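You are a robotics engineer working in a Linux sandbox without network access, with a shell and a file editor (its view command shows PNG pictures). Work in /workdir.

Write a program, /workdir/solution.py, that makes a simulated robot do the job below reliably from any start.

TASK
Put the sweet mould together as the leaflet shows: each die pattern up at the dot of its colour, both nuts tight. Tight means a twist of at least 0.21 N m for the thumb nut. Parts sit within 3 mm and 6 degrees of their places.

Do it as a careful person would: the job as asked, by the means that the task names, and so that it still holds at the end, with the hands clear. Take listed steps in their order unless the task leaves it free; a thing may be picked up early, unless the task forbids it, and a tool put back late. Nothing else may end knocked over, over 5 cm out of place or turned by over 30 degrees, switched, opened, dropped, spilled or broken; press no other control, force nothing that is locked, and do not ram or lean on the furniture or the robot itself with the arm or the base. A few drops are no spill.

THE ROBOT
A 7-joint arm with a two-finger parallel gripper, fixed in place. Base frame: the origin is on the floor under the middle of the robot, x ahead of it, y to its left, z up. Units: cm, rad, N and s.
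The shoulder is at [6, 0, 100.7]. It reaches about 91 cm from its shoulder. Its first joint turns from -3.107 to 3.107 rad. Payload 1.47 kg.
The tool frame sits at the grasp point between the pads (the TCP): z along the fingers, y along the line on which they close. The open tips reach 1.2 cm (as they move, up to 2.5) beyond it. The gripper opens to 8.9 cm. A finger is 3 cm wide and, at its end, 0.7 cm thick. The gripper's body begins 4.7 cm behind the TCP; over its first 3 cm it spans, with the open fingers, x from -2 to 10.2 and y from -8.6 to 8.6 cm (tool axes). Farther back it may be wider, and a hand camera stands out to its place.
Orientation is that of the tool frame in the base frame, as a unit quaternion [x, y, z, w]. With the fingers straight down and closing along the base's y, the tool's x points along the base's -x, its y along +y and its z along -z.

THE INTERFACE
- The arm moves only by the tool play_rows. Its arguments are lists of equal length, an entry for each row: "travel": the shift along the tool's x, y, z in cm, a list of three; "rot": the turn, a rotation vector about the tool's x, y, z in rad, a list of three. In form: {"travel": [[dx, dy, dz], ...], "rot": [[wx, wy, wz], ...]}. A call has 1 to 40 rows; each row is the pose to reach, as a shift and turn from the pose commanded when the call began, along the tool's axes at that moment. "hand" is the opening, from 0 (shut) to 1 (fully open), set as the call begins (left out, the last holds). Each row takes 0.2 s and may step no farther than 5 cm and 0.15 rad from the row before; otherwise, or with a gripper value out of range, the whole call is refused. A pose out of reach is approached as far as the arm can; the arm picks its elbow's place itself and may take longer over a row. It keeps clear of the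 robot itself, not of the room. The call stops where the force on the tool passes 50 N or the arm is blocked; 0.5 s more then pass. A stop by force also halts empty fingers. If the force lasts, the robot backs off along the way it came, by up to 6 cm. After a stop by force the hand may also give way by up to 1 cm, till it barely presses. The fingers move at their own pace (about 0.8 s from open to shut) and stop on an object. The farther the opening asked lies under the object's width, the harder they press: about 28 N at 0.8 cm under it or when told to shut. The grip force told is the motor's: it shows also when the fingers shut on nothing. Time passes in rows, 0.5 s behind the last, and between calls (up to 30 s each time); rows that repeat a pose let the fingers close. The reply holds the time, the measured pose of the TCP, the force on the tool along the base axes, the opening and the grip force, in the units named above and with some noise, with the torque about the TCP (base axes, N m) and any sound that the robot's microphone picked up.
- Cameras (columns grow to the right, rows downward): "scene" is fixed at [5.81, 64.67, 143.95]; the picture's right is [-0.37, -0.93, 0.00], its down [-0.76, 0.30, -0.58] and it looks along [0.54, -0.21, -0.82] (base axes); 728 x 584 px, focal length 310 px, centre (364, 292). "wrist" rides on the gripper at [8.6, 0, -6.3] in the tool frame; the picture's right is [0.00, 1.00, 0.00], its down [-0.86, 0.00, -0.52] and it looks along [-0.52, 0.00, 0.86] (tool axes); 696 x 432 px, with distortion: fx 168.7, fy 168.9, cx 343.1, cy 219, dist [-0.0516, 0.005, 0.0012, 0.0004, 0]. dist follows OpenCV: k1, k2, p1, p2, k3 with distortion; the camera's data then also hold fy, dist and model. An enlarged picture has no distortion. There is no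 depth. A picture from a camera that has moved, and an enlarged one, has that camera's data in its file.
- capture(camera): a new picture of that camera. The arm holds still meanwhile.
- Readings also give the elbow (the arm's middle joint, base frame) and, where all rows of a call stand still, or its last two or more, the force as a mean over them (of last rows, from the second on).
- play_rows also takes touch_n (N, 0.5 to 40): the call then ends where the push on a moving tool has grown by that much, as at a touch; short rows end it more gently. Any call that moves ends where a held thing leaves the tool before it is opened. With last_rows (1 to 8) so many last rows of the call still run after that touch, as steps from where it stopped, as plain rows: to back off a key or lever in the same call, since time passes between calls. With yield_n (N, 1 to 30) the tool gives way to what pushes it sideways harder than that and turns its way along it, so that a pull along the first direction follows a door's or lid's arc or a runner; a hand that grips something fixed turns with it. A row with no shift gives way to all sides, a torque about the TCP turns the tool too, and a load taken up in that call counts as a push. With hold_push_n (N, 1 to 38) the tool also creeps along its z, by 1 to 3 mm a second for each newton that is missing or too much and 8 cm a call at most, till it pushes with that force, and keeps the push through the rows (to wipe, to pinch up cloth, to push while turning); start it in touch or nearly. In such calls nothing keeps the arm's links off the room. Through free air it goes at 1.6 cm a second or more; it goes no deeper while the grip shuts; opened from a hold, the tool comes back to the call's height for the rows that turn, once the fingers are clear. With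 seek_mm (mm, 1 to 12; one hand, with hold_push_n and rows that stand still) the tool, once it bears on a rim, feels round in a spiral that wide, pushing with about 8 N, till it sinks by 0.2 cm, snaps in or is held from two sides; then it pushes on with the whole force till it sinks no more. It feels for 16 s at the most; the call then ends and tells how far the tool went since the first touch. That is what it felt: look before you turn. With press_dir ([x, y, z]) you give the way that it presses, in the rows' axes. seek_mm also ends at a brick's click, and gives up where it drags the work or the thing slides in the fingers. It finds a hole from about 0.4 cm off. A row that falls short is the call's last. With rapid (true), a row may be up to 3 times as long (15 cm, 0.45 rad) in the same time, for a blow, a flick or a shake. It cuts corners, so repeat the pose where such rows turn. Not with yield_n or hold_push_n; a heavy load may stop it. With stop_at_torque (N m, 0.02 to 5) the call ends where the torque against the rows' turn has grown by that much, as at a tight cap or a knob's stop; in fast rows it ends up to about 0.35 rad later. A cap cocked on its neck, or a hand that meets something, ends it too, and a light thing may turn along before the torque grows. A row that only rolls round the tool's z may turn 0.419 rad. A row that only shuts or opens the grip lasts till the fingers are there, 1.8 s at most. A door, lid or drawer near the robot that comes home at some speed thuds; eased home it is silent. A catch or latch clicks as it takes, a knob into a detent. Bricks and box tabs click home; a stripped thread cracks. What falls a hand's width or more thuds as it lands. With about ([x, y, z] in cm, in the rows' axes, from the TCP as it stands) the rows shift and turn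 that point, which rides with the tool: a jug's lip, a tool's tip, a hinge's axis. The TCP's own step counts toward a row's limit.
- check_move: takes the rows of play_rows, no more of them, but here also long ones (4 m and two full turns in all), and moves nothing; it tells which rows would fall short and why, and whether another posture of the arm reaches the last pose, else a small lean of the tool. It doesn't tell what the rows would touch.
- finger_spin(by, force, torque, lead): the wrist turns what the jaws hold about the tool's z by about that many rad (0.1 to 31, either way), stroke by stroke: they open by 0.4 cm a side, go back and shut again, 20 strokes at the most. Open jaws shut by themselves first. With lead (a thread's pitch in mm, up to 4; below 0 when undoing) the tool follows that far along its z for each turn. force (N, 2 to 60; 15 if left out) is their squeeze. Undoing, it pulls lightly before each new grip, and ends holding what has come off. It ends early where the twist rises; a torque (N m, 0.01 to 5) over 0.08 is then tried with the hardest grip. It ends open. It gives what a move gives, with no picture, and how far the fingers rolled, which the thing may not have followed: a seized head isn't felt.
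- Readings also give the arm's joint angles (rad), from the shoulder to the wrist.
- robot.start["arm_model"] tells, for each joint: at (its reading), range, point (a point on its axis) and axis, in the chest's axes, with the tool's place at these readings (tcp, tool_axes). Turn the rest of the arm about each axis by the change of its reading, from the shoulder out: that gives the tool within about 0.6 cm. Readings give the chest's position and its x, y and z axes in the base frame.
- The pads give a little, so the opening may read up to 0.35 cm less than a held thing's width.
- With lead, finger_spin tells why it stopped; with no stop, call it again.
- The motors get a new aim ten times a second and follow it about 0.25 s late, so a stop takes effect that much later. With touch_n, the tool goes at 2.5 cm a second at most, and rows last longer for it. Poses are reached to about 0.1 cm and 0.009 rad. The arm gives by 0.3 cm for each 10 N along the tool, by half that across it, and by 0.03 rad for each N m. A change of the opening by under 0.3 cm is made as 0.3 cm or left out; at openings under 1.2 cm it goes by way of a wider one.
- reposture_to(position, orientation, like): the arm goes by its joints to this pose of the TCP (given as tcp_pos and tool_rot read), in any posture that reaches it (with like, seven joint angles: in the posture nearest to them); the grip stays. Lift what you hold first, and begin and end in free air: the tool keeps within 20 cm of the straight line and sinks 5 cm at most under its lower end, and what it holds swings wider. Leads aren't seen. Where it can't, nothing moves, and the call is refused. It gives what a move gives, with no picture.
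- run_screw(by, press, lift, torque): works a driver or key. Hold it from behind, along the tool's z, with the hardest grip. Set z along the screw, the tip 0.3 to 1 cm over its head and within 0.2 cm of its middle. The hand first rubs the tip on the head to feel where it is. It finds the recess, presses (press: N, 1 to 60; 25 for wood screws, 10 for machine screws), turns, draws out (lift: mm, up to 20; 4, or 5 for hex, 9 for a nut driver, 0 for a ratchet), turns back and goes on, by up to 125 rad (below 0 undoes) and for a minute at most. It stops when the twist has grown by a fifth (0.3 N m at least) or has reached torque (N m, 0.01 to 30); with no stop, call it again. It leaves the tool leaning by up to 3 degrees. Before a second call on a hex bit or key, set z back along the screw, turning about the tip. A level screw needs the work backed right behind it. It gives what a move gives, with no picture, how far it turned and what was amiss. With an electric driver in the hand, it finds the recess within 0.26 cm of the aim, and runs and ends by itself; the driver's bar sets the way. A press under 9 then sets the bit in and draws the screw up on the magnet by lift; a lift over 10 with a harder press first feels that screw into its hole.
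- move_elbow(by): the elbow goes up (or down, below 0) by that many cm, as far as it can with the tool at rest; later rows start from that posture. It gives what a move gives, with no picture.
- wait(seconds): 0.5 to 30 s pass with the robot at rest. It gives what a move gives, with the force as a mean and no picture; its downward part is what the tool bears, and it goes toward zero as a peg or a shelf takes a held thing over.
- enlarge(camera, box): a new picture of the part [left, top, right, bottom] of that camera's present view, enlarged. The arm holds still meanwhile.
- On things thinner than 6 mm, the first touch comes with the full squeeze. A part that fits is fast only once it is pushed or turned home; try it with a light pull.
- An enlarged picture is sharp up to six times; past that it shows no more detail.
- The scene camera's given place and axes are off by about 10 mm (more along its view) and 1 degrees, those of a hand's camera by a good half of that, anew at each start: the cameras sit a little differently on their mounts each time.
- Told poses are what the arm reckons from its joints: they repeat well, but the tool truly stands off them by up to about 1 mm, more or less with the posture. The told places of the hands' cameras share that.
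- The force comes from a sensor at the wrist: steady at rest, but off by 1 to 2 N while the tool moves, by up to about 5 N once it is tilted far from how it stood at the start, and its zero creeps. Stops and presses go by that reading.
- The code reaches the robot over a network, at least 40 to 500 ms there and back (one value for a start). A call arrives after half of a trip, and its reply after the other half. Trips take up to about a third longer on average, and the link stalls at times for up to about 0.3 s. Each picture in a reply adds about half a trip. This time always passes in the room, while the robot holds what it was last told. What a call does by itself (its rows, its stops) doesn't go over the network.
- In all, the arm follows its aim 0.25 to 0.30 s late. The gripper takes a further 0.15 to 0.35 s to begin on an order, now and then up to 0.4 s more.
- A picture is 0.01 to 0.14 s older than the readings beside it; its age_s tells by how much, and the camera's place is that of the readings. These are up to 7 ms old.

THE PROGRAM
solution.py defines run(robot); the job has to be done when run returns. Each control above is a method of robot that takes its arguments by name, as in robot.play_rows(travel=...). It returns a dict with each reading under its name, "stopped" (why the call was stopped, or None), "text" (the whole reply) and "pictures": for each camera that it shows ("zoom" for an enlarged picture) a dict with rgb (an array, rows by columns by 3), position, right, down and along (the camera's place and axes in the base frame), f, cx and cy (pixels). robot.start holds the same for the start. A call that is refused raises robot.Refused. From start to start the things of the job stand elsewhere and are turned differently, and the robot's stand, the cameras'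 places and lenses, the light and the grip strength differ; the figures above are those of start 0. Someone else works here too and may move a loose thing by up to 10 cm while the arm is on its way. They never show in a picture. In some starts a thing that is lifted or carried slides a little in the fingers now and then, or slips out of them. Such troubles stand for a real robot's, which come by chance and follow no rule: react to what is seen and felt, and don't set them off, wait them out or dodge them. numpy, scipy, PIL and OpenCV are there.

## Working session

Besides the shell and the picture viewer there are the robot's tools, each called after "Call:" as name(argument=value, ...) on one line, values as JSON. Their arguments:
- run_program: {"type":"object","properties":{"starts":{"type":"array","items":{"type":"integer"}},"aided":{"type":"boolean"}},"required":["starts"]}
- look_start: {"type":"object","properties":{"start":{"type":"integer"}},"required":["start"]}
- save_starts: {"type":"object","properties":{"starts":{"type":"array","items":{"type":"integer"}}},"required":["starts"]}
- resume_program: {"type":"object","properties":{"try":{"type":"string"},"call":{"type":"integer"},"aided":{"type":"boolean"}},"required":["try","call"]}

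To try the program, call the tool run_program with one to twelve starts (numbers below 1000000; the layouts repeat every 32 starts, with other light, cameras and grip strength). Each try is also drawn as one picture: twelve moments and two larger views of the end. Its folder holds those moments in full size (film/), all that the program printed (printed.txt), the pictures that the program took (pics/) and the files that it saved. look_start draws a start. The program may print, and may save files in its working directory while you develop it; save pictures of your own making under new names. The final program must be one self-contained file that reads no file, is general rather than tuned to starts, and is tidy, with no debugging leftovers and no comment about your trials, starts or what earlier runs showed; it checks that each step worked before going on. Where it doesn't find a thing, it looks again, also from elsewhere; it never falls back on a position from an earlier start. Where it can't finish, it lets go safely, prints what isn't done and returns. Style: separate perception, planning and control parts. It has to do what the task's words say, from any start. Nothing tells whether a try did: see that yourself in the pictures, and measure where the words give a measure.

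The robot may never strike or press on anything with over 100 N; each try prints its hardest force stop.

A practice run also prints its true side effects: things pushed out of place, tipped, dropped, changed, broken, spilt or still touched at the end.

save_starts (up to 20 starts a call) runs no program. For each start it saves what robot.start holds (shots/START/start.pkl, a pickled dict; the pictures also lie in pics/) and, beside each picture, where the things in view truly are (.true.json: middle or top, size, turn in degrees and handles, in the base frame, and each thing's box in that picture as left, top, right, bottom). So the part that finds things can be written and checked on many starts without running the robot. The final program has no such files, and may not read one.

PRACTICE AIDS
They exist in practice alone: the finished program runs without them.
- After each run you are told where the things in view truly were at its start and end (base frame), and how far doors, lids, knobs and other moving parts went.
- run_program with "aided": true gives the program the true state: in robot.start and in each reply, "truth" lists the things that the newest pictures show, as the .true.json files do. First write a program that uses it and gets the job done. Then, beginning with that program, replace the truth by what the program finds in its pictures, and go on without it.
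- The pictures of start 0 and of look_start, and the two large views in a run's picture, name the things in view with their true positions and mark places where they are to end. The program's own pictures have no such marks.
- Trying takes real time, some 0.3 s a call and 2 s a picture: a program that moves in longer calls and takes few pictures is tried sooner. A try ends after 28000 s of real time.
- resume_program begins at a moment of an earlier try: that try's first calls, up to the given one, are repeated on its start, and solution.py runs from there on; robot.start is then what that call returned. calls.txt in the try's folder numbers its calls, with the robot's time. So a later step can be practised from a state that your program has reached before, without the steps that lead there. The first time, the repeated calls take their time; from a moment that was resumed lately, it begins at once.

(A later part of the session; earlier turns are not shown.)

```bash
cd /workdir && cat src/a_geometry.py src/e_job.py
```

```text
"""Puts the sugar sweet mould together: dies, plate, thumb nuts, pushers.

Lengths are in cm and angles in rad. The file has five parts: geometry (poses
and the shapes of the kit and the hand), perception (fitting those shapes to
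pictures), planning (grasps and paths), control (the arm) and the job itself.
"""
import itertools
from contextlib import suppress

import cv2
import numpy as np
from scipy.ndimage import maximum_filter1d
from scipy.spatial import ConvexHull
from scipy.spatial.transform import Rotation

# =============================================================================
# Geometry
# =============================================================================

UP = np.array([0.0, 0.0, 1.0])


def turn(rotvec):
    return Rotation.from_rotvec(rotvec).as_matrix()


def unit(v):
    return v / np.linalg.norm(v, axis=-1, keepdims=True)


def wrap(angle, period=2 * np.pi):
    return (angle + period / 2) % period - period / 2


def heading(v):
    return np.arctan2(v[1], v[0])


def leaning(lean, towards):
    """The rotation that leans the z axis towards a heading."""
    return turn(towards * UP) @ turn((0, lean, 0))


class Pose:
    """A frame: its origin p and its axes, the columns of R."""

    def __init__(self, p, R=np.eye(3)):
        self.p, self.R = np.array(p, float), np.array(R, float)

    def __mul__(self, other):
        return Pose(self.apply(other.p), self.R @ other.R)

    def apply(self, points):
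        return np.asarray(points) @ self.R.T + self.p

    def undo(self, points):
        return (points - self.p) @ self.R

    def inverse(self):
        return Pose(-self.R.T @ self.p, self.R.T)

    def moved(self, shift, rotvec=(0, 0, 0)):
        """Shifted, and turned about its own origin, along the outer axes."""
        return Pose(self.p + shift, turn(rotvec) @ self.R)

    @property
    def yaw(self):
        return heading(self.R[:, 0])

    @property
    def lean(self):
        return np.arccos(np.clip(self.R[2, 2], -1, 1))


ORIGIN = Pose((0, 0, 0))


# An edge is an array of samples, each a point followed by the tangent there.

def circle(x, z, radius, y=0.0):
    angles = np.linspace(0, 2 * np.pi, int(14 + 14 * radius), endpoint=False)
    cos, sin, zero = np.cos(angles), np.sin(angles), 0 * angles
    return np.column_stack([x + radius * cos, y + radius * sin, z + zero, -sin, cos, zero])


def segment(start, end, spacing=0.5):
    start, end = np.array(start, float), np.array(end, float)
    count = max(3, int(np.linalg.norm(end - start) / spacing))
    points = start + np.outer((np.arange(count) + 0.5) / count, end - start)
    return np.hstack([points, np.tile(unit(end - start), (count, 1))])


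def rectangle(half_x, half_y, z):
    corners = [(-half_x, -half_y, z), (half_x, -half_y, z), (half_x, half_y, z), (-half_x, half_y, z)]
    return np.vstack([segment(a, b) for a, b in zip(corners, corners[1:] + corners[:1])])


def flanks(x, radius, low, high, eye):
    """The two outline edges of an upright cylinder, as seen from eye."""
    offset = eye[:2] - (x, 0)
    half = np.arccos(min(1.0, radius / max(np.linalg.norm(offset), 1e-6)))
    feet = [(x + radius * np.cos(a), radius * np.sin(a)) for a in heading(offset) + np.array([half, -half])]
    return np.vstack([segment((*foot, low), (*foot, high), 0.3) for foot in feet])


class Turned:
    """A round part, standing on its origin; profile and rims are (radius, z) pairs."""

    def __init__(self, profile, rims, bore=0.0):
        self.radii, self.heights = np.array(profile, float).T
        self.heights = self.heights + 1e-6 * np.arange(len(profile))
        self.rims, self.bore = rims, bore
        self.radius, self.height = self.radii.max(), profile[-1][1]
        self.boxes = np.array([((-x, -y, 0), (x, y, self.height))
                               for x, y in self.radius * np.array([(1, 0.45), (0.78, 0.78), (0.45, 1)])])
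        levels = np.linspace(0, self.height, int(self.height / 0.4) + 2)
        self.skin = np.vstack([circle(0, z, self.radius_at(z))[:, :3] for z in levels]
                              + [circle(0, self.height, self.radii[-1] / 2)[:, :3]])

    def radius_at(self, z):
        return np.interp(z, self.heights, self.radii, left=0, right=0)

    def spans(self, points):
        """Which points lie within the outer shape; contains leaves the holes out."""
        return np.hypot(points[..., 0], points[..., 1]) < self.radius_at(points[..., 2]) - 0.01

    def contains(self, points):
        return self.spans(points) & (np.hypot(points[..., 0], points[..., 1]) >= self.bore)

    def edges(self, eye):
        walls = [flanks(0, self.radii[k], self.heights[k], self.heights[k + 1], eye)
                 for k in range(len(self.radii) - 1) if self.radii[k] == self.radii[k + 1]]
        return np.vstack([circle(0, z, radius) for radius, z in self.rims] + walls)


class Block:
    """A board lying on its origin, with holes (x, radius, chamfer, depth), studs and dots."""

    def __init__(self, half_x, half_y, height, holes, studs=(), dots=()):
        self.half_x, self.half_y, self.height = half_x, half_y, height
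        self.holes, self.studs = holes, studs
        self.radius = np.hypot(half_x, half_y)
        self.boxes = np.array([((-half_x, -half_y, 0), (half_x, half_y, height))])
        self.top_edges = np.vstack(
            [rectangle(half_x, half_y, height)]
            + [circle(x, height, radius + chamfer) for x, radius, chamfer, _ in holes]
            + [circle(x, height - chamfer, radius) for x, radius, chamfer, _ in holes]
            + [circle(x, height, DOT_RADIUS, DOT_Y) for x in dots]
            + [circle(x, height + STUD_HEIGHT, STUD_RADIUS - 0.1) for x in studs])
        face = np.array([(x, y, height) for x in np.linspace(-half_x, half_x, 36)
                         for y in np.linspace(-half_y, half_y, 9)])
        self.skin = np.vstack(
            [face[self.contains(face * (0.99, 0.99, 0.8))]]
            + [rectangle(half_x, half_y, z)[:, :3] for z in (0, height / 2, height)]
            + [circle(x, height + z, STUD_RADIUS)[::3, :3] for x in studs for z in np.linspace(0, STUD_HEIGHT, 8)])

    def spans(self, points):
        return ((points > self.boxes[0, 0]) & (points < self.boxes[0, 1])).all(-1)

    def contains(self, points):
        x, y, z = np.moveaxis(points, -1, 0)
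        inside = self.spans(points)
        for middle, radius, chamfer, depth in self.holes:
            mouth = np.maximum(z - self.height + chamfer, 0)
            inside &= (np.hypot(x - middle, y) > radius + mouth + 0.01) | (z < self.height - depth)
        for middle in self.studs:
            inside |= (np.hypot(x - middle, y) < STUD_RADIUS - 0.01) & (z > 0) & (z < self.height + STUD_HEIGHT)
        return inside

    def edges(self, eye):
        top = self.height + STUD_HEIGHT
        return np.vstack([self.top_edges] + [flanks(x, STUD_RADIUS, top - 2.5, top - 0.1, eye) for x in self.studs])


class TumbledBlock(Block):
    """A board that may show any of its sides, and so any of its edges."""

    def edges(self, eye):
        corners = itertools.product((-self.half_x, self.half_x), (-self.half_y, self.half_y))
        return np.vstack([self.top_edges, rectangle(self.half_x, self.half_y, 0)]
                         + [circle(x, 0, radius + chamfer) for x, radius, chamfer, _ in self.holes]
                         + [segment((x, y, 0), (x, y, self.height)) for x, y in corners])


class Sheet:
    """A card that stands on its lower edge, the x axis, and leans back towards +y."""

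    def __init__(self, half_x, length, lean):
        self.half_x, self.length = half_x, length
        self.slope = np.array([0, np.sin(lean), np.cos(lean)])
        self.radius, self.height = np.hypot(half_x, length), length * np.cos(lean)
        self.skin = np.array([(x, 0, 0) + s * self.slope for x in np.linspace(-half_x, half_x, 36)
                              for s in np.linspace(0, length, 26)])

    def contains(self, points):
        x, y, z = np.moveaxis(points, -1, 0)
        behind = y - z * self.slope[1] / self.slope[2]
        return (abs(x) < self.half_x) & (z > 0) & (z < self.height) & (behind > 0.05) & (y < 20)

    spans = contains

    def edges(self, eye):
        left, right = np.array([-self.half_x, 0, 0]), np.array([self.half_x, 0, 0])
        sides = [segment(end, end + 16 * self.slope, 1.0) for end in (left, right)]
        return np.vstack([segment(left, right, 1.0)] + sides)


POCKETS, POCKET_DEPTH = (-5.5, 0.0, 5.5), 1.2
STUDS, STUD_RADIUS, STUD_HEIGHT = (-10.5, 10.5), 0.4, 4.6
DOT_Y, DOT_RADIUS = -3.69, 0.65
HOLE_RADIUS = 1.86

BASE = Block(12.5, 4.6, 2.8, [(x, 1.82, 0.15, POCKET_DEPTH) for x in POCKETS], STUDS, POCKETS)
PLATE = Block(12.5, 2.7, 3.0, [(x, HOLE_RADIUS, 0.2, 3.1) for x in POCKETS] + [(x, 0.45, 0.2, 3.1) for x in STUDS])
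TUMBLED_PLATE = TumbledBlock(PLATE.half_x, PLATE.half_y, PLATE.height, PLATE.holes)
DIE = Turned([(1.68, 0), (1.8, 0.12), (1.8, 2.68), (1.68, 2.8)], [(1.8, 0.12), (1.8, 2.68), (1.68, 2.8)])
NUT = Turned([(0.9, 0), (0.9, 0.6), (1.42, 0.6), (1.48, 0.7), (1.48, 1.7), (1.42, 1.8)],
             [(0.9, 0), (0.52, 0), (1.46, 0.6), (1.425, 1.8), (0.43, 1.8)], 0.44)
PUSHER = Turned([(1.65, 0), (1.8, 0.12), (1.8, 1.7), (0.7, 1.8), (0.7, 3.3), (1.2, 3.8), (1.2, 5.2), (0.9, 5.5)],
                [(1.67, 0), (1.8, 0.12), (1.8, 1.7), (1.2, 3.8), (1.2, 5.2), (0.9, 5.5)])
LEAFLET = Sheet(21.0, 29.7, 0.47)


class Thing:
    """A shape at a pose. Dies also have a colour; score tells how well a picture showed it."""

    def __init__(self, shape, pose, colour=None):
        self.shape, self.pose, self.colour, self.score = shape, pose, colour, 0.0

    def at(self, pose):
        return Thing(self.shape, pose, self.colour)

    def about(self, middle, rotation):
        """The same thing with its middle there, and turned so."""
        return self.at(Pose(middle - self.shape.height / 2 * rotation[:, 2], rotation))

    def lowered_to(self, z):
        return self.at(self.pose.moved((z - self.skin[:, 2].min()) * UP))

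    @property
    def kind(self):
        return self.shape, self.colour

    @property
    def middle(self):
        return self.pose.apply(self.shape.height / 2 * UP)

    @property
    def skin(self):
        return self.pose.apply(self.shape.skin)

    def contains(self, points):
        return self.shape.contains(self.pose.undo(points))


FULL_OPENING = 8.88
FINGER_HALF_WIDTH, FINGER_THICKNESS = 1.5, 0.72
PAD_MIDDLE = 0.9                # from the tip


def tip_reach(opening):
    """How far the finger tips stand beyond the TCP; they swing on links."""
    return np.sqrt(5.5 ** 2 - (opening / 2 - 0.9) ** 2) - 2.97


def finger_boxes(opening):
    """Both fingers, from tip to knuckle, as (low, high) corners in the tool frame."""
    inner, tip = opening / 2, tip_reach(opening)
    right = [((-FINGER_HALF_WIDTH, inner, tip - 1.7), (FINGER_HALF_WIDTH, inner + FINGER_THICKNESS, tip)),
             ((-FINGER_HALF_WIDTH, inner, tip - 5.0), (FINGER_HALF_WIDTH, inner + 1.3, tip - 1.7)),
             ((-1.8, inner, tip - 6.5), (1.8, inner + 2.6, tip - 4.6)),
             ((-1.8, inner, -8.0), (1.8, inner + 4.2, tip - 6.0))]
    return np.array(right + [((x0, -y1, z0), (x1, -y0, z1)) for (x0, y0, z0), (x1, y1, z1) in right])


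BODY_BOXES = np.array([((-2.5, -5.5, -8.0), (2.5, 5.5, -4.7)),      # palm
                       ((-4.5, -6.0, -16.0), (4.5, 6.0, -7.7)),     # housing
                       ((2.0, -2.2, -11.0), (10.5, 2.2, -4.7)),     # camera and its bracket
                       ((-8.0, -2.2, -12.0), (-2.0, 2.2, -7.7)),    # box at the back
                       ((-7.0, -7.0, -32.0), (7.0, 7.0, -16.0))])   # wrist


def box_corners(boxes):
    picks = np.array(list(itertools.product((0, 1), repeat=3)))
    return boxes[:, picks, np.arange(3)]


def hand_boxes(opening):
    return np.vstack([finger_boxes(opening), BODY_BOXES])


def last_exits(points, directions, boxes):
    """For lines through the points: how far along each leaves the last of the boxes; -inf if it meets none."""
    directions = np.where(abs(directions) < 1e-6, 1e-6, directions)[..., None, :]
    low, high = ((boxes[:, side] - points[:, None]) / directions for side in (0, 1))
    enters, leaves = np.minimum(low, high).max(2), np.maximum(low, high).min(2)
    return np.where(enters < leaves, leaves, -np.inf).max(1)


# =============================================================================
# The job
# =============================================================================

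KIT = [(DIE, colour) for colour in HUES] + [(PLATE, None)] + 2 * [(NUT, None)] + 3 * [(PUSHER, None)]
STATIONS = ((0.3, 45), (-0.3, 45), (-0.25, 32), (0.25, 32), (0, 45), (-0.75, 40), (0.75, 40))   # from the base; radius
ATTEMPTS = 12
THREAD_PITCH, THREAD_LENGTH = 0.125, 0.75
TIGHT = 0.21                    # N m


class Mover:
    """Takes the hand from place to place along planned routes."""

    def __init__(self, arm, planner):
        self.arm, self.planner = arm, planner

    def route_to(self, goal, opening, load=None):
        by_joint = -self.arm.reading["joint angles"][6]
        twist = by_joint + wrap(self.planner.twist(self.arm.aim) - by_joint)
        return self.planner.route(self.arm.aim, twist, goal, max(opening, self.arm.width), load)

    def go_over(self, goal, opening):
        """Brings the empty hand to the goal, or as close above it as is safe without looking."""
        for _ in range(2):
            if self.is_wound_up():
                self.unwind(goal)
            route = self.route_to(goal, opening)
            if route[0].p[2] > self.arm.aim.p[2] + 0.5:
                self.arm.follow(route[:1], 2.5)
            self.arm.follow(route[1:], opening=opening)
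            if not self.is_wound_up():
                break

    def is_wound_up(self):
        """Whether the elbow has swung out or the wrist has flipped over, which leads joints to their limits."""
        joints = self.arm.reading["joint angles"]
        return abs(joints[0] - self.planner.azimuth(self.arm.aim.p)) > 0.8 or joints[5] < 0 or abs(joints[4]) > 2.3

    def unwind(self, goal):
        """Takes the arm back to its usual posture, high over the table and facing the goal."""
        planner, start = self.planner, self.arm.aim
        azimuth, twist = planner.azimuth(goal.p), planner.twist(goal)
        clear = start.moved(max(0, planner.world.table_z + 16 - start.p[2]) * UP)
        here, there = (planner.station(planner.azimuth(pose.p), 44).p + 8 * UP for pose in (start, goal))
        self.arm.play(line(start, clear, 2.0) + line(clear, Pose(here, start.R), 2.5))
        self.arm.reposture(Pose(there, tool_rotation(azimuth + twist)), [azimuth, 0, 0, 1.8, 0, 1.5, -twist])

    def carry_over(self, goal, load):
        route = self.route_to(goal, 0, load)
        self.arm.follow(route[:1], 1.0)
        self.arm.follow(route[1:], 1.6)


class Scout:
    """Looks round, and keeps what is known of the world up to date."""
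< truncated lines 356-472 >
...xis=1) < 45)
                      & (np.linalg.norm((spots - self.planner.shoulder)[:, :2], axis=1) > 30)]
        if world.leaflet:
            tops = top.on_level(top.project(spots), world.table_z + PUSHER.height)
            spots = spots[~hidden(tops, top.camera.p, [world.leaflet])]
        for kind in [kind for kind in self.missing() if kind[0] is not PLATE]:
            guesses = itertools.chain([wanted] * (wanted.kind == kind), self.guesses_for(kind, top, spots[:6]))
            for part in itertools.chain((self.inspect(guess, top) for guess in guesses), moved):
                if part and part.kind == kind and not overlaps(part, world.loose):
                    world.loose.append(part)
                    break

    def refresh(self, wanted):
        """Checks from above that the loose parts are where they were, and looks for them again if not."""
        world = self.world
        radius = np.clip(np.linalg.norm((world.base.middle - self.planner.shoulder)[:2]) - 17, 32, 37)
        top = self.top_view(self.look_down(self.planner.azimuth(world.base.middle), radius), world.table_z)
        shown = [part for part in world.loose if share_in_sight(part, top, world.things(but=part)) > 0.6]
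        if self.missing() or not all(locate(part.at(part.pose), top, world.things(but=part), 0.4) for part in shown):
            tops = self.survey()
            if (PLATE, None) in self.missing():
                self.find_fallen_plate([top] + tops[:2], wanted)
            if self.in_order:
                self.find_fallen(top, wanted)
        if not self.missing() and all(abs(part.pose.p[2] - world.table_z) < 0.3 for part in world.loose):
            self.in_order = top, np.array([part.middle for part in world.loose])

    def finds(self, part, reach, leeway):
        """Takes a close look at a loose part, and corrects its pose if it is there within the leeway."""
        view, seen = self.camera.look_at(part.skin, reach + 0.6), part.at(part.pose)
        others = self.world.things(but=part)
        found = locate(seen, view, others, reach) and np.linalg.norm(seen.middle - part.middle) < leeway
        if found:
            part.pose = seen.pose
        return found

    def measure(self, part):
        """Where a close look shows a part that should be at its pose; None if it doesn't show."""
        view, seen = self.camera.look_at(part.skin, 1.0), part.at(part.pose)
        others = self.world.things(but=part)
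        across = view.tool.R[:, 1]
        snap(seen, view, shift_grid(0.25 * across, UP, 0.8), others)
        fit(seen, [view], np.diag([0.01, 0.01, 1, 0, 0, 0.01]) + np.pad(0.1 * np.outer(across, across), (0, 3)), others)
        return seen if is_there(seen, view, others) else None

    def sees_seated(self, part):
        seen = self.measure(part)
        return seen and np.linalg.norm(seen.middle - part.middle) < 0.3

    def goes_to_see(self, part):
        """Whether a part that the hand hasn't just put there sits at its pose."""
        self.mover.go_over(self.planner.viewpoint(part.middle, 0, 0, 8), FULL_OPENING)
        return self.sees_seated(part)


class Fitter:
    """Picks parts up, sets them into their places and screws the nuts down."""

    def __init__(self, robot):
        self.arm, self.world = Arm(robot), World()
        shoulder = np.add(robot.start["chest position"], robot.start["arm_model"]["point"][1])
        self.camera, self.planner = Camera(robot, self.arm), Planner(self.world, shoulder)
        self.mover = Mover(self.arm, self.planner)
        self.scout = Scout(self.world, self.planner, self.mover, self.camera)
        self.hold = self.held = self.in_hand = None

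    def descend_to(self, tool):
        self.arm.settle(tool.moved((self.arm.aim.p[2] - tool.p[2]) * UP))
        if self.arm.feel_down(self.arm.pose.p[2] - tool.p[2], 4, 0.5):
            raise Mishap("the fingers met something on their way down")
        self.arm.check_arrival()

    def grip(self, part, hold):
        self.arm.set_opening(0)
        if abs(self.arm.width - hold.width) > 0.5:
            self.arm.set_opening(hold.opening)
            raise Mishap("the fingers didn't get hold of it")
        self.hold, self.held, self.in_hand = hold, part, self.arm.pose.inverse() * part.pose

    def pick(self, part, transfer):
        arm, hold = self.arm, transfer.hold
        self.mover.go_over(part.pose * transfer.grasp, hold.opening)
        for clearance in (lift_needed(part.pose * transfer.grasp, grown(hold.boxes, 3, 0.7), part.skin), 0):
            if not self.scout.finds(part, 1.2, 0.7):
                raise Mishap("it isn't where it was")
            self.descend_to((part.pose * transfer.grasp).moved(clearance * UP))
        self.grip(part, hold)
        if self.scout.finds(part, 0.5, 0.45):
            self.in_hand = arm.pose.inverse() * part.pose

    def check_grip(self):
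        if abs(self.arm.width - self.hold.width) > 0.5:
            raise Mishap("it has slipped")
        self.held.pose = self.arm.pose * self.in_hand

    def line_up(self, goal):
        """Brings the held part straight over the goal, by looking at it."""
        arm, part = self.arm, self.held
        entry = max(0, lift_needed(goal, grown(part.shape.boxes, 0.7, 0), self.world.skin(but=part)))
        for _ in range(3):
            view = self.camera.look_at(np.vstack([part.skin, part.at(goal).skin]), 1.5)
            self.check_grip()
            if not locate_in_hand(part, view, self.world.things(but=part)):
                raise Mishap("it can't be made out in the fingers")
            self.in_hand = arm.pose.inverse() * part.pose
            level = np.cross(part.pose.R[:, 2], UP) * (part.pose.lean > 0.02)
            spin = wrap(goal.yaw - part.pose.yaw) * (part.shape is PLATE)
            shift = goal.p + (entry + 0.4) * UP - part.pose.p
            if np.linalg.norm(shift * (1, 1, 0.25)) < 0.09 and abs(spin) < 0.006 and not level.any():
                return
            arm.settle(part.pose.moved(shift, level + spin * UP) * self.in_hand.inverse())
            self.check_grip()

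    def height_over(self, goal):
        self.check_grip()
        return self.held.pose.p[2] - goal.p[2]

    def set_down(self, goal):
        """Lowers the held part till it bears, and lets go if it is then at the goal.
        A part that rubs in its hole is pushed on; one that stands on the rim is felt into it."""
        arm, part = self.arm, self.held
        for _ in range(3):
            self.line_up(goal)
            hover = self.height_over(goal)
            arm.feel_down(hover + 0.3, 4, 0.12)
            if 0.15 < self.height_over(goal) < 0.6:
                arm.feel_down(self.height_over(goal) + 0.3, 8, 0.07)
            if self.height_over(goal) > 0.15:
                arm.feel_round(10)
            if self.height_over(goal) < 0.15:
                arm.set_opening(self.hold.opening)
                part.pose, self.held = goal, None
                return
            arm.rise(hover - self.height_over(goal))
        raise Mishap("it doesn't go into its place")

    def transport(self, part, transfer):
        self.pick(part, transfer)
        self.mover.carry_over(transfer.goal * transfer.grasp, part)
        self.check_grip()
        self.set_down(transfer.goal)

    def seat(self, part, goal):
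        """Brings an upright part to the goal, and checks it there; False if the hand has no way to."""
        if np.linalg.norm(part.pose.p - goal.p) < 0.25:
            part.pose = goal
            seated = self.scout.goes_to_see(part)
        elif transfer := self.planner.transfer(part, goal):
            self.transport(part, transfer)
            self.arm.rise(3.5)
            seated = self.scout.sees_seated(part)
        else:
            return False
        if not seated:
            raise Mishap("it doesn't sit in its place")
        return True

    def put_down(self):
        """Lowers what is held till it bears, and lets go."""
        arm, part, self.held = self.arm, self.held, None
        part.pose = arm.pose * self.in_hand
        arm.feel_down(part.skin[:, 2].min() - self.world.table_z + 0.4, 5, 0.2)
        arm.set_opening(max(arm.width, self.hold.width) + 1.4)

    def turn_up(self, part, transfer):
        """Brings a tipped part to a free spot, where it is looked for anew."""
        self.mover.go_over(part.pose * transfer.grasp, transfer.hold.opening)
        self.descend_to(part.pose * transfer.grasp)
        self.grip(part, transfer.hold)
        self.mover.carry_over(transfer.goal * transfer.grasp, part)
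        self.put_down()
        self.arm.follow([self.arm.aim * Pose(-3 * UP)], 0.6)
        self.world.loose.remove(part)

    def let_go(self):
        """Frees the hand after a mishap: a held part is set down on the table first."""
        arm, part = self.arm, self.held
        if part and arm.width > 0.5:
            part.pose = arm.pose * self.in_hand
            with suppress(Mishap, StopIteration):
                self.mover.carry_over(next(self.planner.free_spots(part)) * self.in_hand.inverse(), part)
        if part and arm.width > 0.5:
            self.put_down()
        self.held = None

    def install(self, wanted):
        """Brings a part to the pose of wanted; first stands it up or moves it within reach, if need be."""
        world, planner = self.world, self.planner
        for _ in range(5):
            self.scout.refresh(wanted)
            parts = sorted((part for part in world.loose if part.kind == wanted.kind),
                           key=lambda part: np.linalg.norm(part.middle - wanted.middle))
            if not parts:
                raise Mishap("it can't be found")
            if tipped := [part for part in world.loose if part.pose.lean > 0.01]:
                if transfer := (planner.laying_down if tipped[0].shape is PLATE else planner.righting)(tipped[0]):
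                    self.turn_up(tipped[0], transfer)
                    continue
            for part in parts:
                if part.pose.lean < 0.01 and self.seat(part, wanted.pose):
                    world.loose.remove(part)
                    world.fitted.append(part)
                    return part
            if parts[0] in tipped or not (transfer := planner.relocation(parts[0])):
                break
            self.transport(parts[0], transfer)
        raise Mishap("the hand can't get at it")

    def grip_nut(self, nut, hold, twist):
        """Grips the nut in line with its stud; gives the torque reading of the free hand."""
        self.arm.roll(self.planner.twist(self.arm.aim) - twist, 0.4)
        self.arm.settle(self.planner.on_nut(nut, hold, twist))
        zero = self.arm.torque(3)
        self.arm.set_opening(0)
        if abs(self.arm.width - hold.width) > 0.4:
            self.arm.set_opening(hold.opening)
            raise Mishap("the nut isn't between the fingers")
        return zero

    def run_down(self, nut, hold, seat, high, low):
        """Turns the nut, stroke by stroke, till it resists."""
        arm = self.arm
        for _ in range(int(60 / (high - low))):
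            self.grip_nut(nut, hold, high)
            sink = min(THREAD_PITCH * (high - low) / (2 * np.pi), nut.pose.p[2] - seat.p[2])
            stop = arm.roll(high - low, 0.3, sink, stop_at_torque=0.12)
            nut.pose = nut.pose.moved(-sink * (high - self.planner.twist(arm.pose)) / (high - low) * UP)
            arm.set_opening(hold.opening)
            if stop:
                return

    def tighten(self, nut, hold, high):
        """Turns the nut on in small steps; gives the twist that it took."""
        zero, twists = self.grip_nut(nut, hold, high), [0, 0]
        while len(twists) < 32 and np.mean(twists[-2:]) < 1.35 * TIGHT:
            self.arm.roll(0.035, 0.1)
            twists.append(self.arm.torque() - zero)
        self.arm.set_opening(hold.opening)
        return np.convolve(twists, (0.5, 0.5), "valid").max()

    def screw_down(self, nut, seat):
        """Screws a nut that sits on its stud down to its seat on the plate, till it is tight."""
        hold = holds_for(NUT)[1]
        high, low = self.planner.stroke_range(nut, hold)
        for margin in (1.15, 1.1, 1.0):
            start = self.planner.on_nut(nut, hold, high)
            self.mover.go_over(start, hold.opening)
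            self.descend_to(start)
            self.run_down(nut, hold, seat, high, low)
            twist = self.tighten(nut, hold, high)
            self.arm.rise(3.5)
            if seen := self.scout.measure(nut):
                nut.pose = nut.pose.moved((max(seen.pose.p[2], seat.p[2]) - nut.pose.p[2]) * UP)
                if nut.pose.p[2] - seat.p[2] < 0.15 and twist > margin * TIGHT:
                    return
        raise Mishap("it doesn't get tight")


class Job:
    """The leaflet's steps in their order, each tried again after a mishap."""

    def __init__(self, robot):
        self.fitter, self.troubles = Fitter(robot), (Mishap, robot.Refused)
        self.world, self.scout = self.fitter.world, self.fitter.scout

    def step(self, name, action, *arguments):
        self.fitter.planner.whim = 0.0
        for attempt in range(ATTEMPTS):
            try:
                return action(*arguments)
            except self.troubles as trouble:
                print(f"{name}: {trouble}")
                with suppress(*self.troubles):
                    self.fitter.let_go()
                self.world.loose, self.fitter.planner.whim = [], min(2.0, 0.3 * attempt)
        raise Mishap(f"{name}, and the steps after it")

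    def place(self, x, z):
        return self.world.base.pose * Pose((x, 0, z))

    def assemble(self):
        install, floor = self.fitter.install, BASE.height - POCKET_DEPTH
        self.step("finding the base", self.scout.find_base)
        colours = self.step("measuring the base", self.scout.measure_base)
        for x, colour in zip(POCKETS, colours):
            self.step(f"fitting the {colour} die", install, Thing(DIE, self.place(x, floor), colour))
        self.step("fitting the plate", install, Thing(PLATE, self.place(0, BASE.height)))
        for count, x in enumerate(STUDS, 1):
            seat = self.place(x, BASE.height + PLATE.height)
            nut = self.step(f"putting on thumb nut {count}", install, Thing(NUT, seat.moved(THREAD_LENGTH * UP)))
            self.step(f"tightening thumb nut {count}", self.fitter.screw_down, nut, seat)
        for count, x in enumerate(POCKETS, 1):
            self.step(f"fitting pusher {count}", install, Thing(PUSHER, self.place(x, floor + DIE.height)))

    def withdraw(self):
        planner = self.fitter.planner
        with suppress(*self.troubles):
            self.fitter.mover.go_over(planner.station(planner.azimuth(self.fitter.arm.pose.p), 40), 0)


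def run(robot):
    job = Job(robot)
    try:
        job.assemble()
        print("Done: the mould is put together.")
    except Mishap as mishap:
        print(f"Not done: {mishap}.")
    job.withdraw()
```

```bash
cd /workdir && sed -n 54,182p src/e_job.py
```

```text
        self.arm.follow(route[1:], 1.6)


class Scout:
    """Looks round, and keeps what is known of the world up to date."""

    def __init__(self, world, planner, mover, camera):
        self.world, self.planner, self.mover, self.camera = world, planner, mover, camera
        self.in_order = None    # an overhead view and the loose parts' places, when they last all stood on the table

    def look_down(self, azimuth, radius=45):
        self.mover.go_over(self.planner.station(azimuth, radius), 0)
        return self.camera.tiles()

    def top_view(self, tiles, table_z):
        eye = tiles[0].camera.p
        return overhead(tiles, table_z, eye + 6 * unit((eye - self.planner.shoulder) * (1, 1, 0)), 56)

    def find_base(self):
        world, ahead = self.world, self.planner.azimuth(self.mover.arm.pose.p)
        for azimuth in np.clip(ahead + np.array([0, 0.6, -0.6, -1.2, 1.2, 1.8, -1.8]), -2.3, 2.3):
            tiles = self.look_down(azimuth)
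            for table_z in world.table_z + np.array([0, -2, 2, -4, 4, -6.5, 6]):
                if base := find_block(BASE, self.top_view(tiles, table_z), table_z):
                    world.base, world.table_z = base, base.pose.p[2]
                    return
        raise Mishap("the mould's base is nowhere to be seen")

    def measure_base(self):
        """Finds the leaflet, then the base exactly and the camera's mount with it; gives the dots' colours."""
        world, base = self.world, self.world.base
        for offset in (0, 0.3, -0.3):
            tiles = self.look_down(self.planner.azimuth(base.middle) + offset)
            top = self.top_view(tiles, world.table_z)
            locate(base, top, [], 1.5)
            world.leaflet = find_leaflet(top, base, [base])
            if world.leaflet:
                break
        views = [self.camera.look_at(base.skin, 2.5)]
        across = wrap(base.pose.yaw - self.planner.azimuth(base.middle), np.pi)
        side = across if abs(across) > 1 else np.copysign(np.pi / 2, across)
        studs = base.pose.apply([(x, 0, BASE.height) for x in STUDS])
        near, far = sorted(studs, key=lambda stud: side * self.planner.azimuth(stud))
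        for target, twist, tilt in ((base.middle, side, -0.35), (near, side, 0), (base.middle, 0, 0),
                                    (far, -side, 0), (base.middle, -side, -0.35)):
            self.mover.go_over(self.planner.viewpoint(target, twist, tilt, 14), 0)
            views.append(self.camera.look_at(base.skin, 2.5))
        if not calibrate(base, views, []):
            raise Mishap("the base can't be measured")
        self.camera.adopt(views[0].mount)
        world.table_z = base.pose.p[2]
        world.footholds += list(base.pose.apply(box_corners(BASE.boxes)[0, ::2]))
        for tile in tiles:
            tile.mount = self.camera.mount
        world.leaflet = find_leaflet(self.top_view(tiles, world.table_z), base, [base]) or world.leaflet
        if world.leaflet:
            world.footholds += list(world.leaflet.pose.apply([(-15, 0, 0), (15, 0, 0)]))
        return dot_colours(base, views)

    def missing(self):
        kinds = list(KIT)
        for part in self.world.fitted + self.world.loose:
            kinds.remove(part.kind)
        return kinds

    def survey(self):
        """Finds the parts that stand on the table anew, from as many places as that takes; gives those views."""
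        world, found, tops = self.world, [], []
        world.loose = []
        fixed, needs_plate = world.things(), (PLATE, None) in self.missing()
        for offset, radius in STATIONS:
            top = self.top_view(self.look_down(self.planner.azimuth(world.base.middle) + offset, radius), world.table_z)
            tops.append(top)
            plate = needs_plate and find_block(PLATE, top, world.table_z, fixed)
            plates = [plate] if plate else []
            found += plates + find_round_parts(top, world.table_z, fixed + plates)
            world.loose = []
            for part in sorted(found, key=lambda part: -part.score):
                if (part.kind in self.missing() and not overlaps(part, world.loose)
                        and abs(world.base.pose.undo(part.middle)[0]) < 55):
                    world.loose.append(part)
            if tops[1:] and not self.missing():
                break
        world.footholds += [part.pose.p for part in world.loose]
        return tops

    def find_fallen_plate(self, tops, wanted):
        """Looks for a plate that doesn't lie flat on the table; it may have dropped straight into its place."""
        world = self.world
        if plate := find_tumbled_plate(tops, world.base, world.things()):
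            world.loose.append(plate)
        elif wanted.shape is PLATE and self.goes_to_see(wanted):
            world.loose.append(wanted.at(wanted.pose))

    def inspect(self, guess, top):
        """Looks at a round part from several sides; gives it as it truly lies, or None."""
        along = wrap(heading(guess.pose.R[:, 2]) - self.planner.azimuth(guess.middle), np.pi)
        views, twists = [top], along + np.pi / 2 * np.arange(-2, 3)
        for twist in twists[abs(twists) < MOST_TWIST]:
            with suppress(Mishap):
                self.mover.go_over(self.planner.viewpoint(guess.middle, twist, -0.15, 13), 0)
                views.append(self.camera.look_at(guess.skin, 3.5))
        return identify(guess, views, self.world.things(), self.world.table_z) if views[1:] else None

    def guesses_for(self, kind, top, spots):
        """Where a round part may lie, going by the spots at which the table has changed."""
        world = self.world
        for spot in spots:
            guess = find_stray(Thing(kind[0], ORIGIN, kind[1]), without(top, world.things()), spot, world.table_z)
            if guess.score > 0.33:
                yield guess

    def find_fallen(self, top, wanted):
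        """Finds out how the round parts lie that have moved since the table was last in order.
        One of them may have dropped straight into the place where it is wanted."""
        world, (before, places) = self.world, self.in_order
        moved = [part for part in world.loose
                 if part.shape is not PLATE and np.linalg.norm(places - part.middle, axis=1).min() > 0.5]
        world.loose = [part for part in world.loose if part not in moved]
        world.loose += [part for guess in moved if (part := self.inspect(guess, top))]
        spots = changed_spots(top, before, world.table_z)
        spots = spots[(np.linalg.norm(spots - world.base.middle, axis=1) < 45)
                      & (np.linalg.norm((spots - self.planner.shoulder)[:, :2], axis=1) > 30)]
        if world.leaflet:
            tops = top.on_level(top.project(spots), world.table_z + PUSHER.height)
            spots = spots[~hidden(tops, top.camera.p, [world.leaflet])]
        for kind in [kind for kind in self.missing() if kind[0] is not PLATE]:
            guesses = itertools.chain([wanted] * (wanted.kind == kind), self.guesses_for(kind, top, spots[:6]))
            for part in itertools.chain((self.inspect(guess, top) for guess in guesses), moved):
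```

```bash
cd /workdir && cat src/c_planning.py
```

```text
# =============================================================================
# Planning
# =============================================================================

USUAL_TABLE_HEIGHT = 74.0
ARM_LENGTH, WRIST_OFFSET, HAND_LENGTH = 64.9, 7.6, 24.7
MOST_TWIST = 2.4                # of the wrist, either way from its middle
LEAST_BEND = 0.3                # between forearm and hand
TRAVEL_HEIGHT = 8.6             # of empty fingers over the table: clear of anything loose
CARRY_GAP = 1.3                 # between a carried part and what it passes over
BOWS = (0, 8, -8, 16, -16, 25, -25)
ALL_ROUND, TWO_WAYS = np.arange(24) * np.pi / 12, (0, np.pi)
CROSSWISE = ALL_ROUND[[5, 6, 7, 17, 18, 19]]


class Mishap(Exception):
    """A step didn't work, or there is no way to do it."""


class World:
    """What is known of the table."""

    def __init__(self):
        self.table_z = USUAL_TABLE_HEIGHT   # measured once the base is found
        self.base = self.leaflet = None
        self.loose, self.fitted = [], []
        self.footholds = []                 # points that are known to be on the table

    def things(self, but=None):
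        return [thing for thing in (self.base, self.leaflet, *self.fitted, *self.loose) if thing not in (None, but)]

    def skin(self, but=None):
        return np.vstack([np.zeros((0, 3))] + [thing.skin for thing in self.things(but)])


def tool_rotation(yaw, tilt=0.0):
    """Fingers down and the camera on the side of yaw; tilt swings the fingers to that side."""
    return turn(yaw * UP) @ np.diag([1.0, -1.0, -1.0]) @ turn((0, tilt, 0))


def grown(boxes, sideways, upright):
    return boxes + np.outer((-1, 1), (sideways, sideways, upright))


def lift_needed(pose, boxes, points):
    """How far boxes at this pose have to rise to be above all the points that they would meet."""
    near = points[np.linalg.norm(points[:, :2] - pose.p[:2], axis=1) < 24]
    return last_exits(pose.undo(near), -pose.R[2], boxes).max(initial=-np.inf)


def room_round(tool, boxes, points):
    """The free width round the hand on its way straight down to this pose; 0 if there is none."""
    def passes(gap):
        return lift_needed(tool, grown(boxes, gap, 0.05), points) <= 0

    return next(filter(passes, (2.5, 1.5, 0.9, 0.5)), 0.25) if passes(0.25) else 0


class Hold:
    """A way to hold a part: the pose of the pads' middle on it, and a gap for each finger as it comes down."""

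    def __init__(self, pads, width, gap, cost):
        self.tool = pads * Pose((0, 0, PAD_MIDDLE - tip_reach(width)))
        self.width, self.opening, self.cost = width, width + 2 * gap, cost
        self.boxes = np.vstack([finger_boxes(width), hand_boxes(self.opening)])
        self.corners = box_corners(np.vstack([self.boxes, grown(BODY_BOXES, 0.7, 0.7)])).reshape(-1, 3)


GAPS = ((0.7, 0.0), (0.35, 0.5))                                            # and their costs
ROUND_HOLDS = {DIE: (1.45, 3.6), NUT: (0.47, 2.95), PUSHER: (3.4, 2.4)}     # height of the tips, width
GIRTHS = {DIE: [(3.6, 0.1, 2.7)], NUT: [(2.95, 0.7, 1.7)],                  # width, and from which height to which
          PUSHER: [(2.4, 3.8, 5.2), (3.6, 0.1, 1.7)]}


def holds_for(shape, tilt=0.0):
    """The holds for an upright part."""
    def pads(x, y, tips):
        return Pose((x, y, max(tips, 0.3 + FINGER_HALF_WIDTH * abs(np.sin(tilt))) + PAD_MIDDLE), tool_rotation(0, tilt))

    if shape is not PLATE:
        tips, width = ROUND_HOLDS[shape]
        return [Hold(pads(x, 0, tips), width, gap, cost + 4 * abs(x)) for x in (0, 0.7, -0.7) for gap, cost in GAPS]
    across = [Hold(pads(x, 0, 0.6), 2 * PLATE.half_y, gap, cost + 0.3 * abs(x))
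              for gap, cost in GAPS for x in (0, -1.5, 1.5, -3, 3)]
    wall = PLATE.half_y - np.sqrt(HOLE_RADIUS ** 2 - FINGER_HALF_WIDTH ** 2)
    by_hole = [Hold(pads(0, side * (PLATE.half_y - wall / 2), 1.8), wall, 0.7, 2.5) for side in (-1, 1)]
    return across + by_hole * (tilt == 0)


def holds_across(shape, level, width, low, high):
    """The holds across one girth of a round part; level has the table's axes in the part's frame."""
    girth = np.outer(np.linspace(low, high, 20), UP)
    depth = -((shape.skin - girth.mean(0)) @ level[:, 2]).min()
    tilts, asides = np.arange(-0.9, 0.95, 0.15), np.arange(-1.2, 1.3, 0.2)
    for yaw, tilt, aside, rise in itertools.product(TWO_WAYS, tilts, asides, (0, 0.4, 0.8)):
        least = 0.25 + FINGER_HALF_WIDTH * abs(np.sin(tilt)) + PAD_MIDDLE * np.cos(tilt) - depth
        pads = Pose(girth.mean(0) + level @ (aside, 0, max(0, least) + rise), level @ tool_rotation(yaw, tilt))
        x, _, z = pads.undo(girth).T
        length = (high - low) * np.mean((abs(x) < FINGER_HALF_WIDTH - 0.15) & (z < PAD_MIDDLE - 0.1) & (z > -2))
        for gap, cost in GAPS if length > 0.35 else ():
            hold = Hold(pads, width, gap, cost + 0.5 * abs(aside) + 0.5 * rise + 1 / length)
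            if lift_needed(Pose((0, 0, 0), level.T) * hold.tool, finger_boxes(width + 0.2), shape.skin @ level) <= 0:
                yield hold


def tipped_holds(shape, lean):
    """The holds for a round part that leans so far: across it, or at a pinch by its ends."""
    level = leaning(lean, 0).T
    holds = [hold for girth in GIRTHS[shape] for hold in holds_across(shape, level, *girth)]
    if abs(lean - np.pi / 2) < 0.25:
        for yaw, aside in itertools.product((np.pi / 2, -np.pi / 2), (0, 0.7, -0.7)):
            pads = Pose(shape.height / 2 * UP + level @ (0, aside, 0), level @ tool_rotation(yaw))
            holds.append(Hold(pads, shape.height, 0.7, 4 + abs(aside)))
    return sorted(holds, key=lambda hold: hold.cost)


def tumbled_plate_holds():
    """The holds for a plate that isn't flat: across its width, or across its thickness from either side."""
    sides = [(0, PLATE.height / 2, 2 * PLATE.half_y)] + [(k * np.pi / 2, PLATE.half_y, PLATE.height) for k in (-1, 1)]
    return [Hold(Pose(PLATE.height / 2 * UP, turn((roll, 0, 0))) * Pose((depth - 1) * UP, tool_rotation(yaw)),
                 width, gap, cost) for (gap, cost), (roll, depth, width), yaw in itertools.product(GAPS, sides, TWO_WAYS)]


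class Transfer:
    """How a part gets to its goal: the hold, the tool's pose in the part's frame, and the part's last pose."""

    def __init__(self, hold, grasp, goal):
        self.hold, self.grasp, self.goal = hold, grasp, goal


class Planner:
    """Chooses viewpoints, holds and routes that keep the hand clear of what is known of the world."""

    def __init__(self, world, shoulder):
        self.world, self.shoulder = world, shoulder
        self.whim, self.dice = 0.0, np.random.default_rng(0)    # varies the choice of holds after a mishap

    def azimuth(self, point):
        return heading(point - self.shoulder)

    def twist(self, tool):
        """The tool's yaw against the arm's direction: about minus the last joint's angle."""
        return wrap(tool.yaw - self.azimuth(tool.p))

    def reach_left(self, tool):
        wrist = tool.undo(self.shoulder) + HAND_LENGTH * UP
        return ARM_LENGTH - np.hypot(np.hypot(*wrist[:2]) - WRIST_OFFSET, wrist[2])

    def wrist_bend(self, tool):
        """The least angle that forearm and hand may make; the wrist flips over where that comes to nothing."""
        arm = tool.apply(-HAND_LENGTH * UP) - self.shoulder
        return np.arccos(unit(arm) @ tool.R[:, 2]) - np.arccos(min(1.0, np.linalg.norm(arm) / ARM_LENGTH))

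    def climb(self, tool, boxes):
        """How far the leaflet would force a route up that begins or ends at this pose."""
        leaflet = self.world.leaflet
        return max(0, lift_needed(tool, grown(boxes, 1.6, 0), leaflet.skin)) if leaflet else 0

    def station(self, azimuth, radius):
        """A high pose in which the camera looks straight down at the table."""
        spot = self.shoulder[:2] + radius * np.array([np.cos(azimuth), np.sin(azimuth)])
        return Pose((*spot, self.world.table_z + 30), tool_rotation(azimuth, 0.54))

    def viewpoint(self, target, twist, tilt, distance):
        """A pose, clear of everything and within reach, that has the target ahead of the fingers."""
        rotation = tool_rotation(self.azimuth(target) + twist, tilt)
        tool = Pose(target - distance * rotation[:, 2], rotation)
        while self.reach_left(tool) < 2 or self.climb(tool, grown(hand_boxes(0), 1, 2)):
            tool = tool.moved(unit(self.shoulder - tool.p) * (1, 1, 0))
        return tool.moved(max(0, lift_needed(tool, grown(hand_boxes(0), 2.5, 2), self.world.skin())) * UP)

    def turns_of(self, part):
        """The turns about the vertical that leave a part looking the same; some are square with the base."""
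        if np.sin(part.pose.lean) > 0.05:
            return (0,)
        return TWO_WAYS if part.shape is PLATE else ALL_ROUND + self.world.base.pose.yaw - part.pose.yaw

    def stances(self, part, hold, turns, points):
        """(cost, twist, the part's pose) for each turn of the part in which the hand can come down on it."""
        found = []
        for angle in turns:
            pose = part.about(part.middle, turn(angle * UP) @ part.pose.R).pose
            tool = pose * hold.tool
            twist, reach_left = self.twist(tool), self.reach_left(tool)
            if (abs(twist) < MOST_TWIST and reach_left > (0.7 if len(turns) <= 2 else 1.5)
                    and self.wrist_bend(tool) > LEAST_BEND and (room := room_round(tool, hold.boxes, points))):
                camera_out = np.linalg.norm(tool.apply((10, 0, 0)) - self.world.base.pose.p)
                strain = 1 / reach_left + max(0, abs(twist) - 1.9) + (np.pi - tool.lean) ** 2
                cost = 1 / room + strain + 0.01 * camera_out + self.climb(tool, hold.boxes)
                found.append((cost + self.whim * self.dice.random(), twist, pose))
        return found

    def clears_table(self, pose, hold):
        tool = pose * hold.tool
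        return tool.lean > np.pi - 0.95 and tool.apply(hold.corners)[:, 2].min() > self.world.table_z + 0.2

    def best_transfer(self, part, goal, holds, goal_turns):
        points, best = self.world.skin(but=part), (np.inf, None)
        for hold in holds:
            if hold.cost + 1.3 > best[0] or not self.clears_table(part.pose, hold) or not self.clears_table(goal, hold):
                continue
            picks = self.stances(part, hold, self.turns_of(part), points)
            places = self.stances(part.at(goal), hold, goal_turns, points) if picks else []
            for (pick_cost, pick_twist, pick), (place_cost, place_twist, place) in itertools.product(picks, places):
                cost = hold.cost + pick_cost + place_cost + 0.25 * abs(pick_twist - place_twist)
                if cost < best[0]:
                    turned = part.pose.inverse() * pick
                    best = cost, Transfer(hold, turned * hold.tool, place * turned.inverse())
        return best[1]

    def transfer(self, part, goal):
        """The best way to bring an upright part to the goal; None if there is none, or if it starts with a climb."""
        best = self.best_transfer(part, goal, holds_for(part.shape), TWO_WAYS)
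        return best if best and self.climb(part.pose * best.grasp, best.hold.boxes) < 3 else None

    def off_table(self, points):
        """How far each point lies outside the part of the table that is known."""
        sides = ConvexHull(np.array(self.world.footholds)[:, :2]).equations
        return (points[:, :2] @ sides[:, :2].T + sides[:, 2]).max(1)

    def free_spots(self, part, room=2.5, reach=4):
        """Poses on the table, away from the leaflet, with that much room and reach to spare; the nearest first."""
        points, here = self.world.skin(but=part), part.pose.p
        spots = here + shift_grid((1, 0, 0), (0, 1, 0), 50, 2.5)
        for spot in sorted(spots[self.off_table(spots) < 0], key=lambda spot: np.linalg.norm(spot - here)):
            pose = Pose((*spot[:2], self.world.table_z), turn(part.pose.yaw * UP))
            if (self.reach_left(Pose(pose.p, tool_rotation(0))) > reach and np.linalg.norm(spot - here) > 3
                    and lift_needed(pose, grown(part.shape.boxes, room, 0), points) <= 0
                    and not self.climb(pose, BODY_BOXES[-1:] * (1, 1, -1))):
                yield pose

    def relocation(self, part):
        """A transfer to a free spot, with the hand leaning as far as it takes; or None."""
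        holds = [hold for tilt in (0, 0.3, 0.45, 0.6, -0.3, -0.45) for hold in holds_for(part.shape, tilt)]
        for spot in itertools.islice(self.free_spots(part), 0, 32, 8):
            if transfer := self.best_transfer(part, spot, holds, self.turns_of(part)):
                return transfer
        return None

    def righting(self, part):
        """A transfer that brings a tipped round part to a free spot: so near upright that it will
        stand, if the hand can lean that far, else on its side and across the arm; or None."""
        lean, side, points = part.pose.lean, RESTS[part.shape][1], self.world.skin(but=part)
        holds = [hold for hold in tipped_holds(part.shape, lean) if self.clears_table(part.pose, hold)]
        spots = [spot for room, reach in ((8, 18), (5, 18), (2.5, 18), (2.5, 4))
                 for spot in itertools.islice(self.free_spots(part, room, reach), 0, 9, 8)]
        for left in (0, 0.2, 0.4, side, side + 0.15, side + 0.3, lean):
            goals = [part.about(spot.p, leaning(left, self.azimuth(spot.p))).lowered_to(self.world.table_z).pose
                     for spot in spots]
            usable = list(itertools.islice((hold for hold in holds if goals and self.clears_table(goals[0], hold)
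                                            and self.stances(part, hold, self.turns_of(part), points)), 16))
            turns = CROSSWISE if np.sin(left) > 0.8 else ALL_ROUND[::2]
            for goal in goals:
                if transfer := self.best_transfer(part, goal, usable, turns):
                    return transfer
        return None

    def laying_down(self, plate):
        """A transfer that brings a tumbled plate to a free spot: flat, or tilted so that it falls flat; or None."""
        for room, roll in itertools.product((2.5, 1.5), (0, 0.7, -0.7)):
            for spot in itertools.islice(self.free_spots(plate, room), 0, 9, 4):
                goal = plate.about(spot.p, spot.R @ turn((roll, 0, 0))).lowered_to(self.world.table_z).pose
                if transfer := self.best_transfer(plate, goal, tumbled_plate_holds(), TWO_WAYS):
                    return transfer
        return None

    def track(self, start, twist, goal, bows, step):
        """Poses from start, where the wrist has that twist, to goal; bowed to the left near each end."""
        swing = self.twist(goal) - twist + wrap(self.azimuth(goal.p) - self.azimuth(start.p))
        rest = Rotation.from_matrix(turn(-swing * UP) @ goal.R @ start.R.T).as_rotvec()
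        left, s = unit(np.cross(UP, goal.p - start.p) + 1e-9), np.linspace(0, 1, 60)[:, None]
        aside = 3 * s * (1 - s) * ((1 - s) * bows[0] + s * bows[1])
        curve = start.p + s * s * (3 - 2 * s) * (goal.p - start.p) + aside * left
        lengths = np.cumsum(np.linalg.norm(np.diff(curve, axis=0, prepend=curve[:1]), axis=1) + 1e-9)
        count = int(max(lengths[-1] / step, (abs(swing) + np.linalg.norm(rest)) / (0.05 * step))) + 1
        return [Pose([np.interp(share * lengths[-1], lengths, axis) for axis in curve.T],
                     turn(share * swing * UP) @ turn(share * rest) @ start.R) for share in np.linspace(0, 1, count + 1)]

    def route(self, start, twist, goal, opening, load=None):
        """Poses from straight above start to straight above goal, over everything in between.
        A load is kept low, and goes round things rather than over them."""
        points, step = self.world.skin(but=load), 1.5 if load else 2.8
        side, floor = step / 2 + 0.8, self.world.table_z + (0 if load else TRAVEL_HEIGHT - CARRY_GAP)
        bodies = [(ORIGIN, grown(hand_boxes(opening), side, CARRY_GAP))]
        if load:
            in_hand = start.inverse() * load.pose
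            bodies.append((in_hand, grown(load.shape.boxes, side, CARRY_GAP)))

        def least_height(tool):
            return tool.p[2] + max(max(lift_needed(tool * place, boxes, points),
                                       floor - (tool * place).apply(box_corners(boxes))[..., 2].min())
                                   for place, boxes in bodies)

        def exposure(track):
            """How much the load would pass over, in length times height. It counts for more in front
            of the base, where something that is lost may roll off the table."""
            poses = [tool * in_hand for tool in track]
            tops = [pose.p[2] + lift_needed(pose, grown(load.shape.boxes, 0.6, 0), points) for pose in poses]
            in_front = self.world.base.pose.undo(np.array([pose.p for pose in poses]))[:, 1] < -0.5
            return step * np.maximum(np.array(tops) - floor, 0) @ (1 + 3 * in_front * (load.shape is PUSHER))

        best = np.inf, None
        for bows in sorted(itertools.product(BOWS, BOWS), key=np.linalg.norm):
            cost = 0.15 * np.linalg.norm(bows)
            if cost >= best[0]:
                break
            track = self.track(start, twist, goal, bows, step)
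            if load:
                strays = any(bows) and self.off_table(np.array([tool.p for tool in track])).max() > 2.5
                cost += exposure(track) + 200 * strays
            if cost < best[0]:
                least = np.array([least_height(tool) if load else max(least_height(tool), tool.p[2]) for tool in track])
                least = maximum_filter1d(least, 3)
                heights = np.minimum(np.maximum.accumulate(least), np.maximum.accumulate(least[::-1])[::-1])
                poses = [tool.moved((height - tool.p[2]) * UP) for tool, height in zip(track, heights)]
                cost += heights.max() - max(start.p[2], goal.p[2])
                cost += 0.25 * step * np.sum(heights - min(start.p[2], goal.p[2])) if load else 0
                if cost < best[0] and min(map(self.reach_left, poses)) > 0:
                    best = cost, poses
        if best[1] is None:
            raise Mishap("there is no free way for the hand")
        return best[1]

    def stroke_range(self, nut, hold):
        """The twists, high and low, between which the hand can turn a nut without meeting anything."""
        points, twists = self.world.skin(but=nut), np.arange(-MOST_TWIST, MOST_TWIST + 0.01, 0.1)
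        rooms = np.array([room_round(self.on_nut(nut, hold, twist), hold.boxes, points) for twist in twists])
        for room in (2.5, 1.5, 0.9):
            spans = [twists[[high, low]] for high in range(len(twists)) for low in range(max(0, high - 30), high - 11)
                     if rooms[low:high + 1].min() >= room]
            if spans:
                return max(spans, key=lambda span: 30 * np.ptp(span) - abs(span).max())
        raise Mishap("there is no room to turn the nut")

    def on_nut(self, nut, hold, twist):
        return Pose(nut.pose.p, turn((self.azimuth(nut.pose.p) + twist) * UP)) * hold.tool
```

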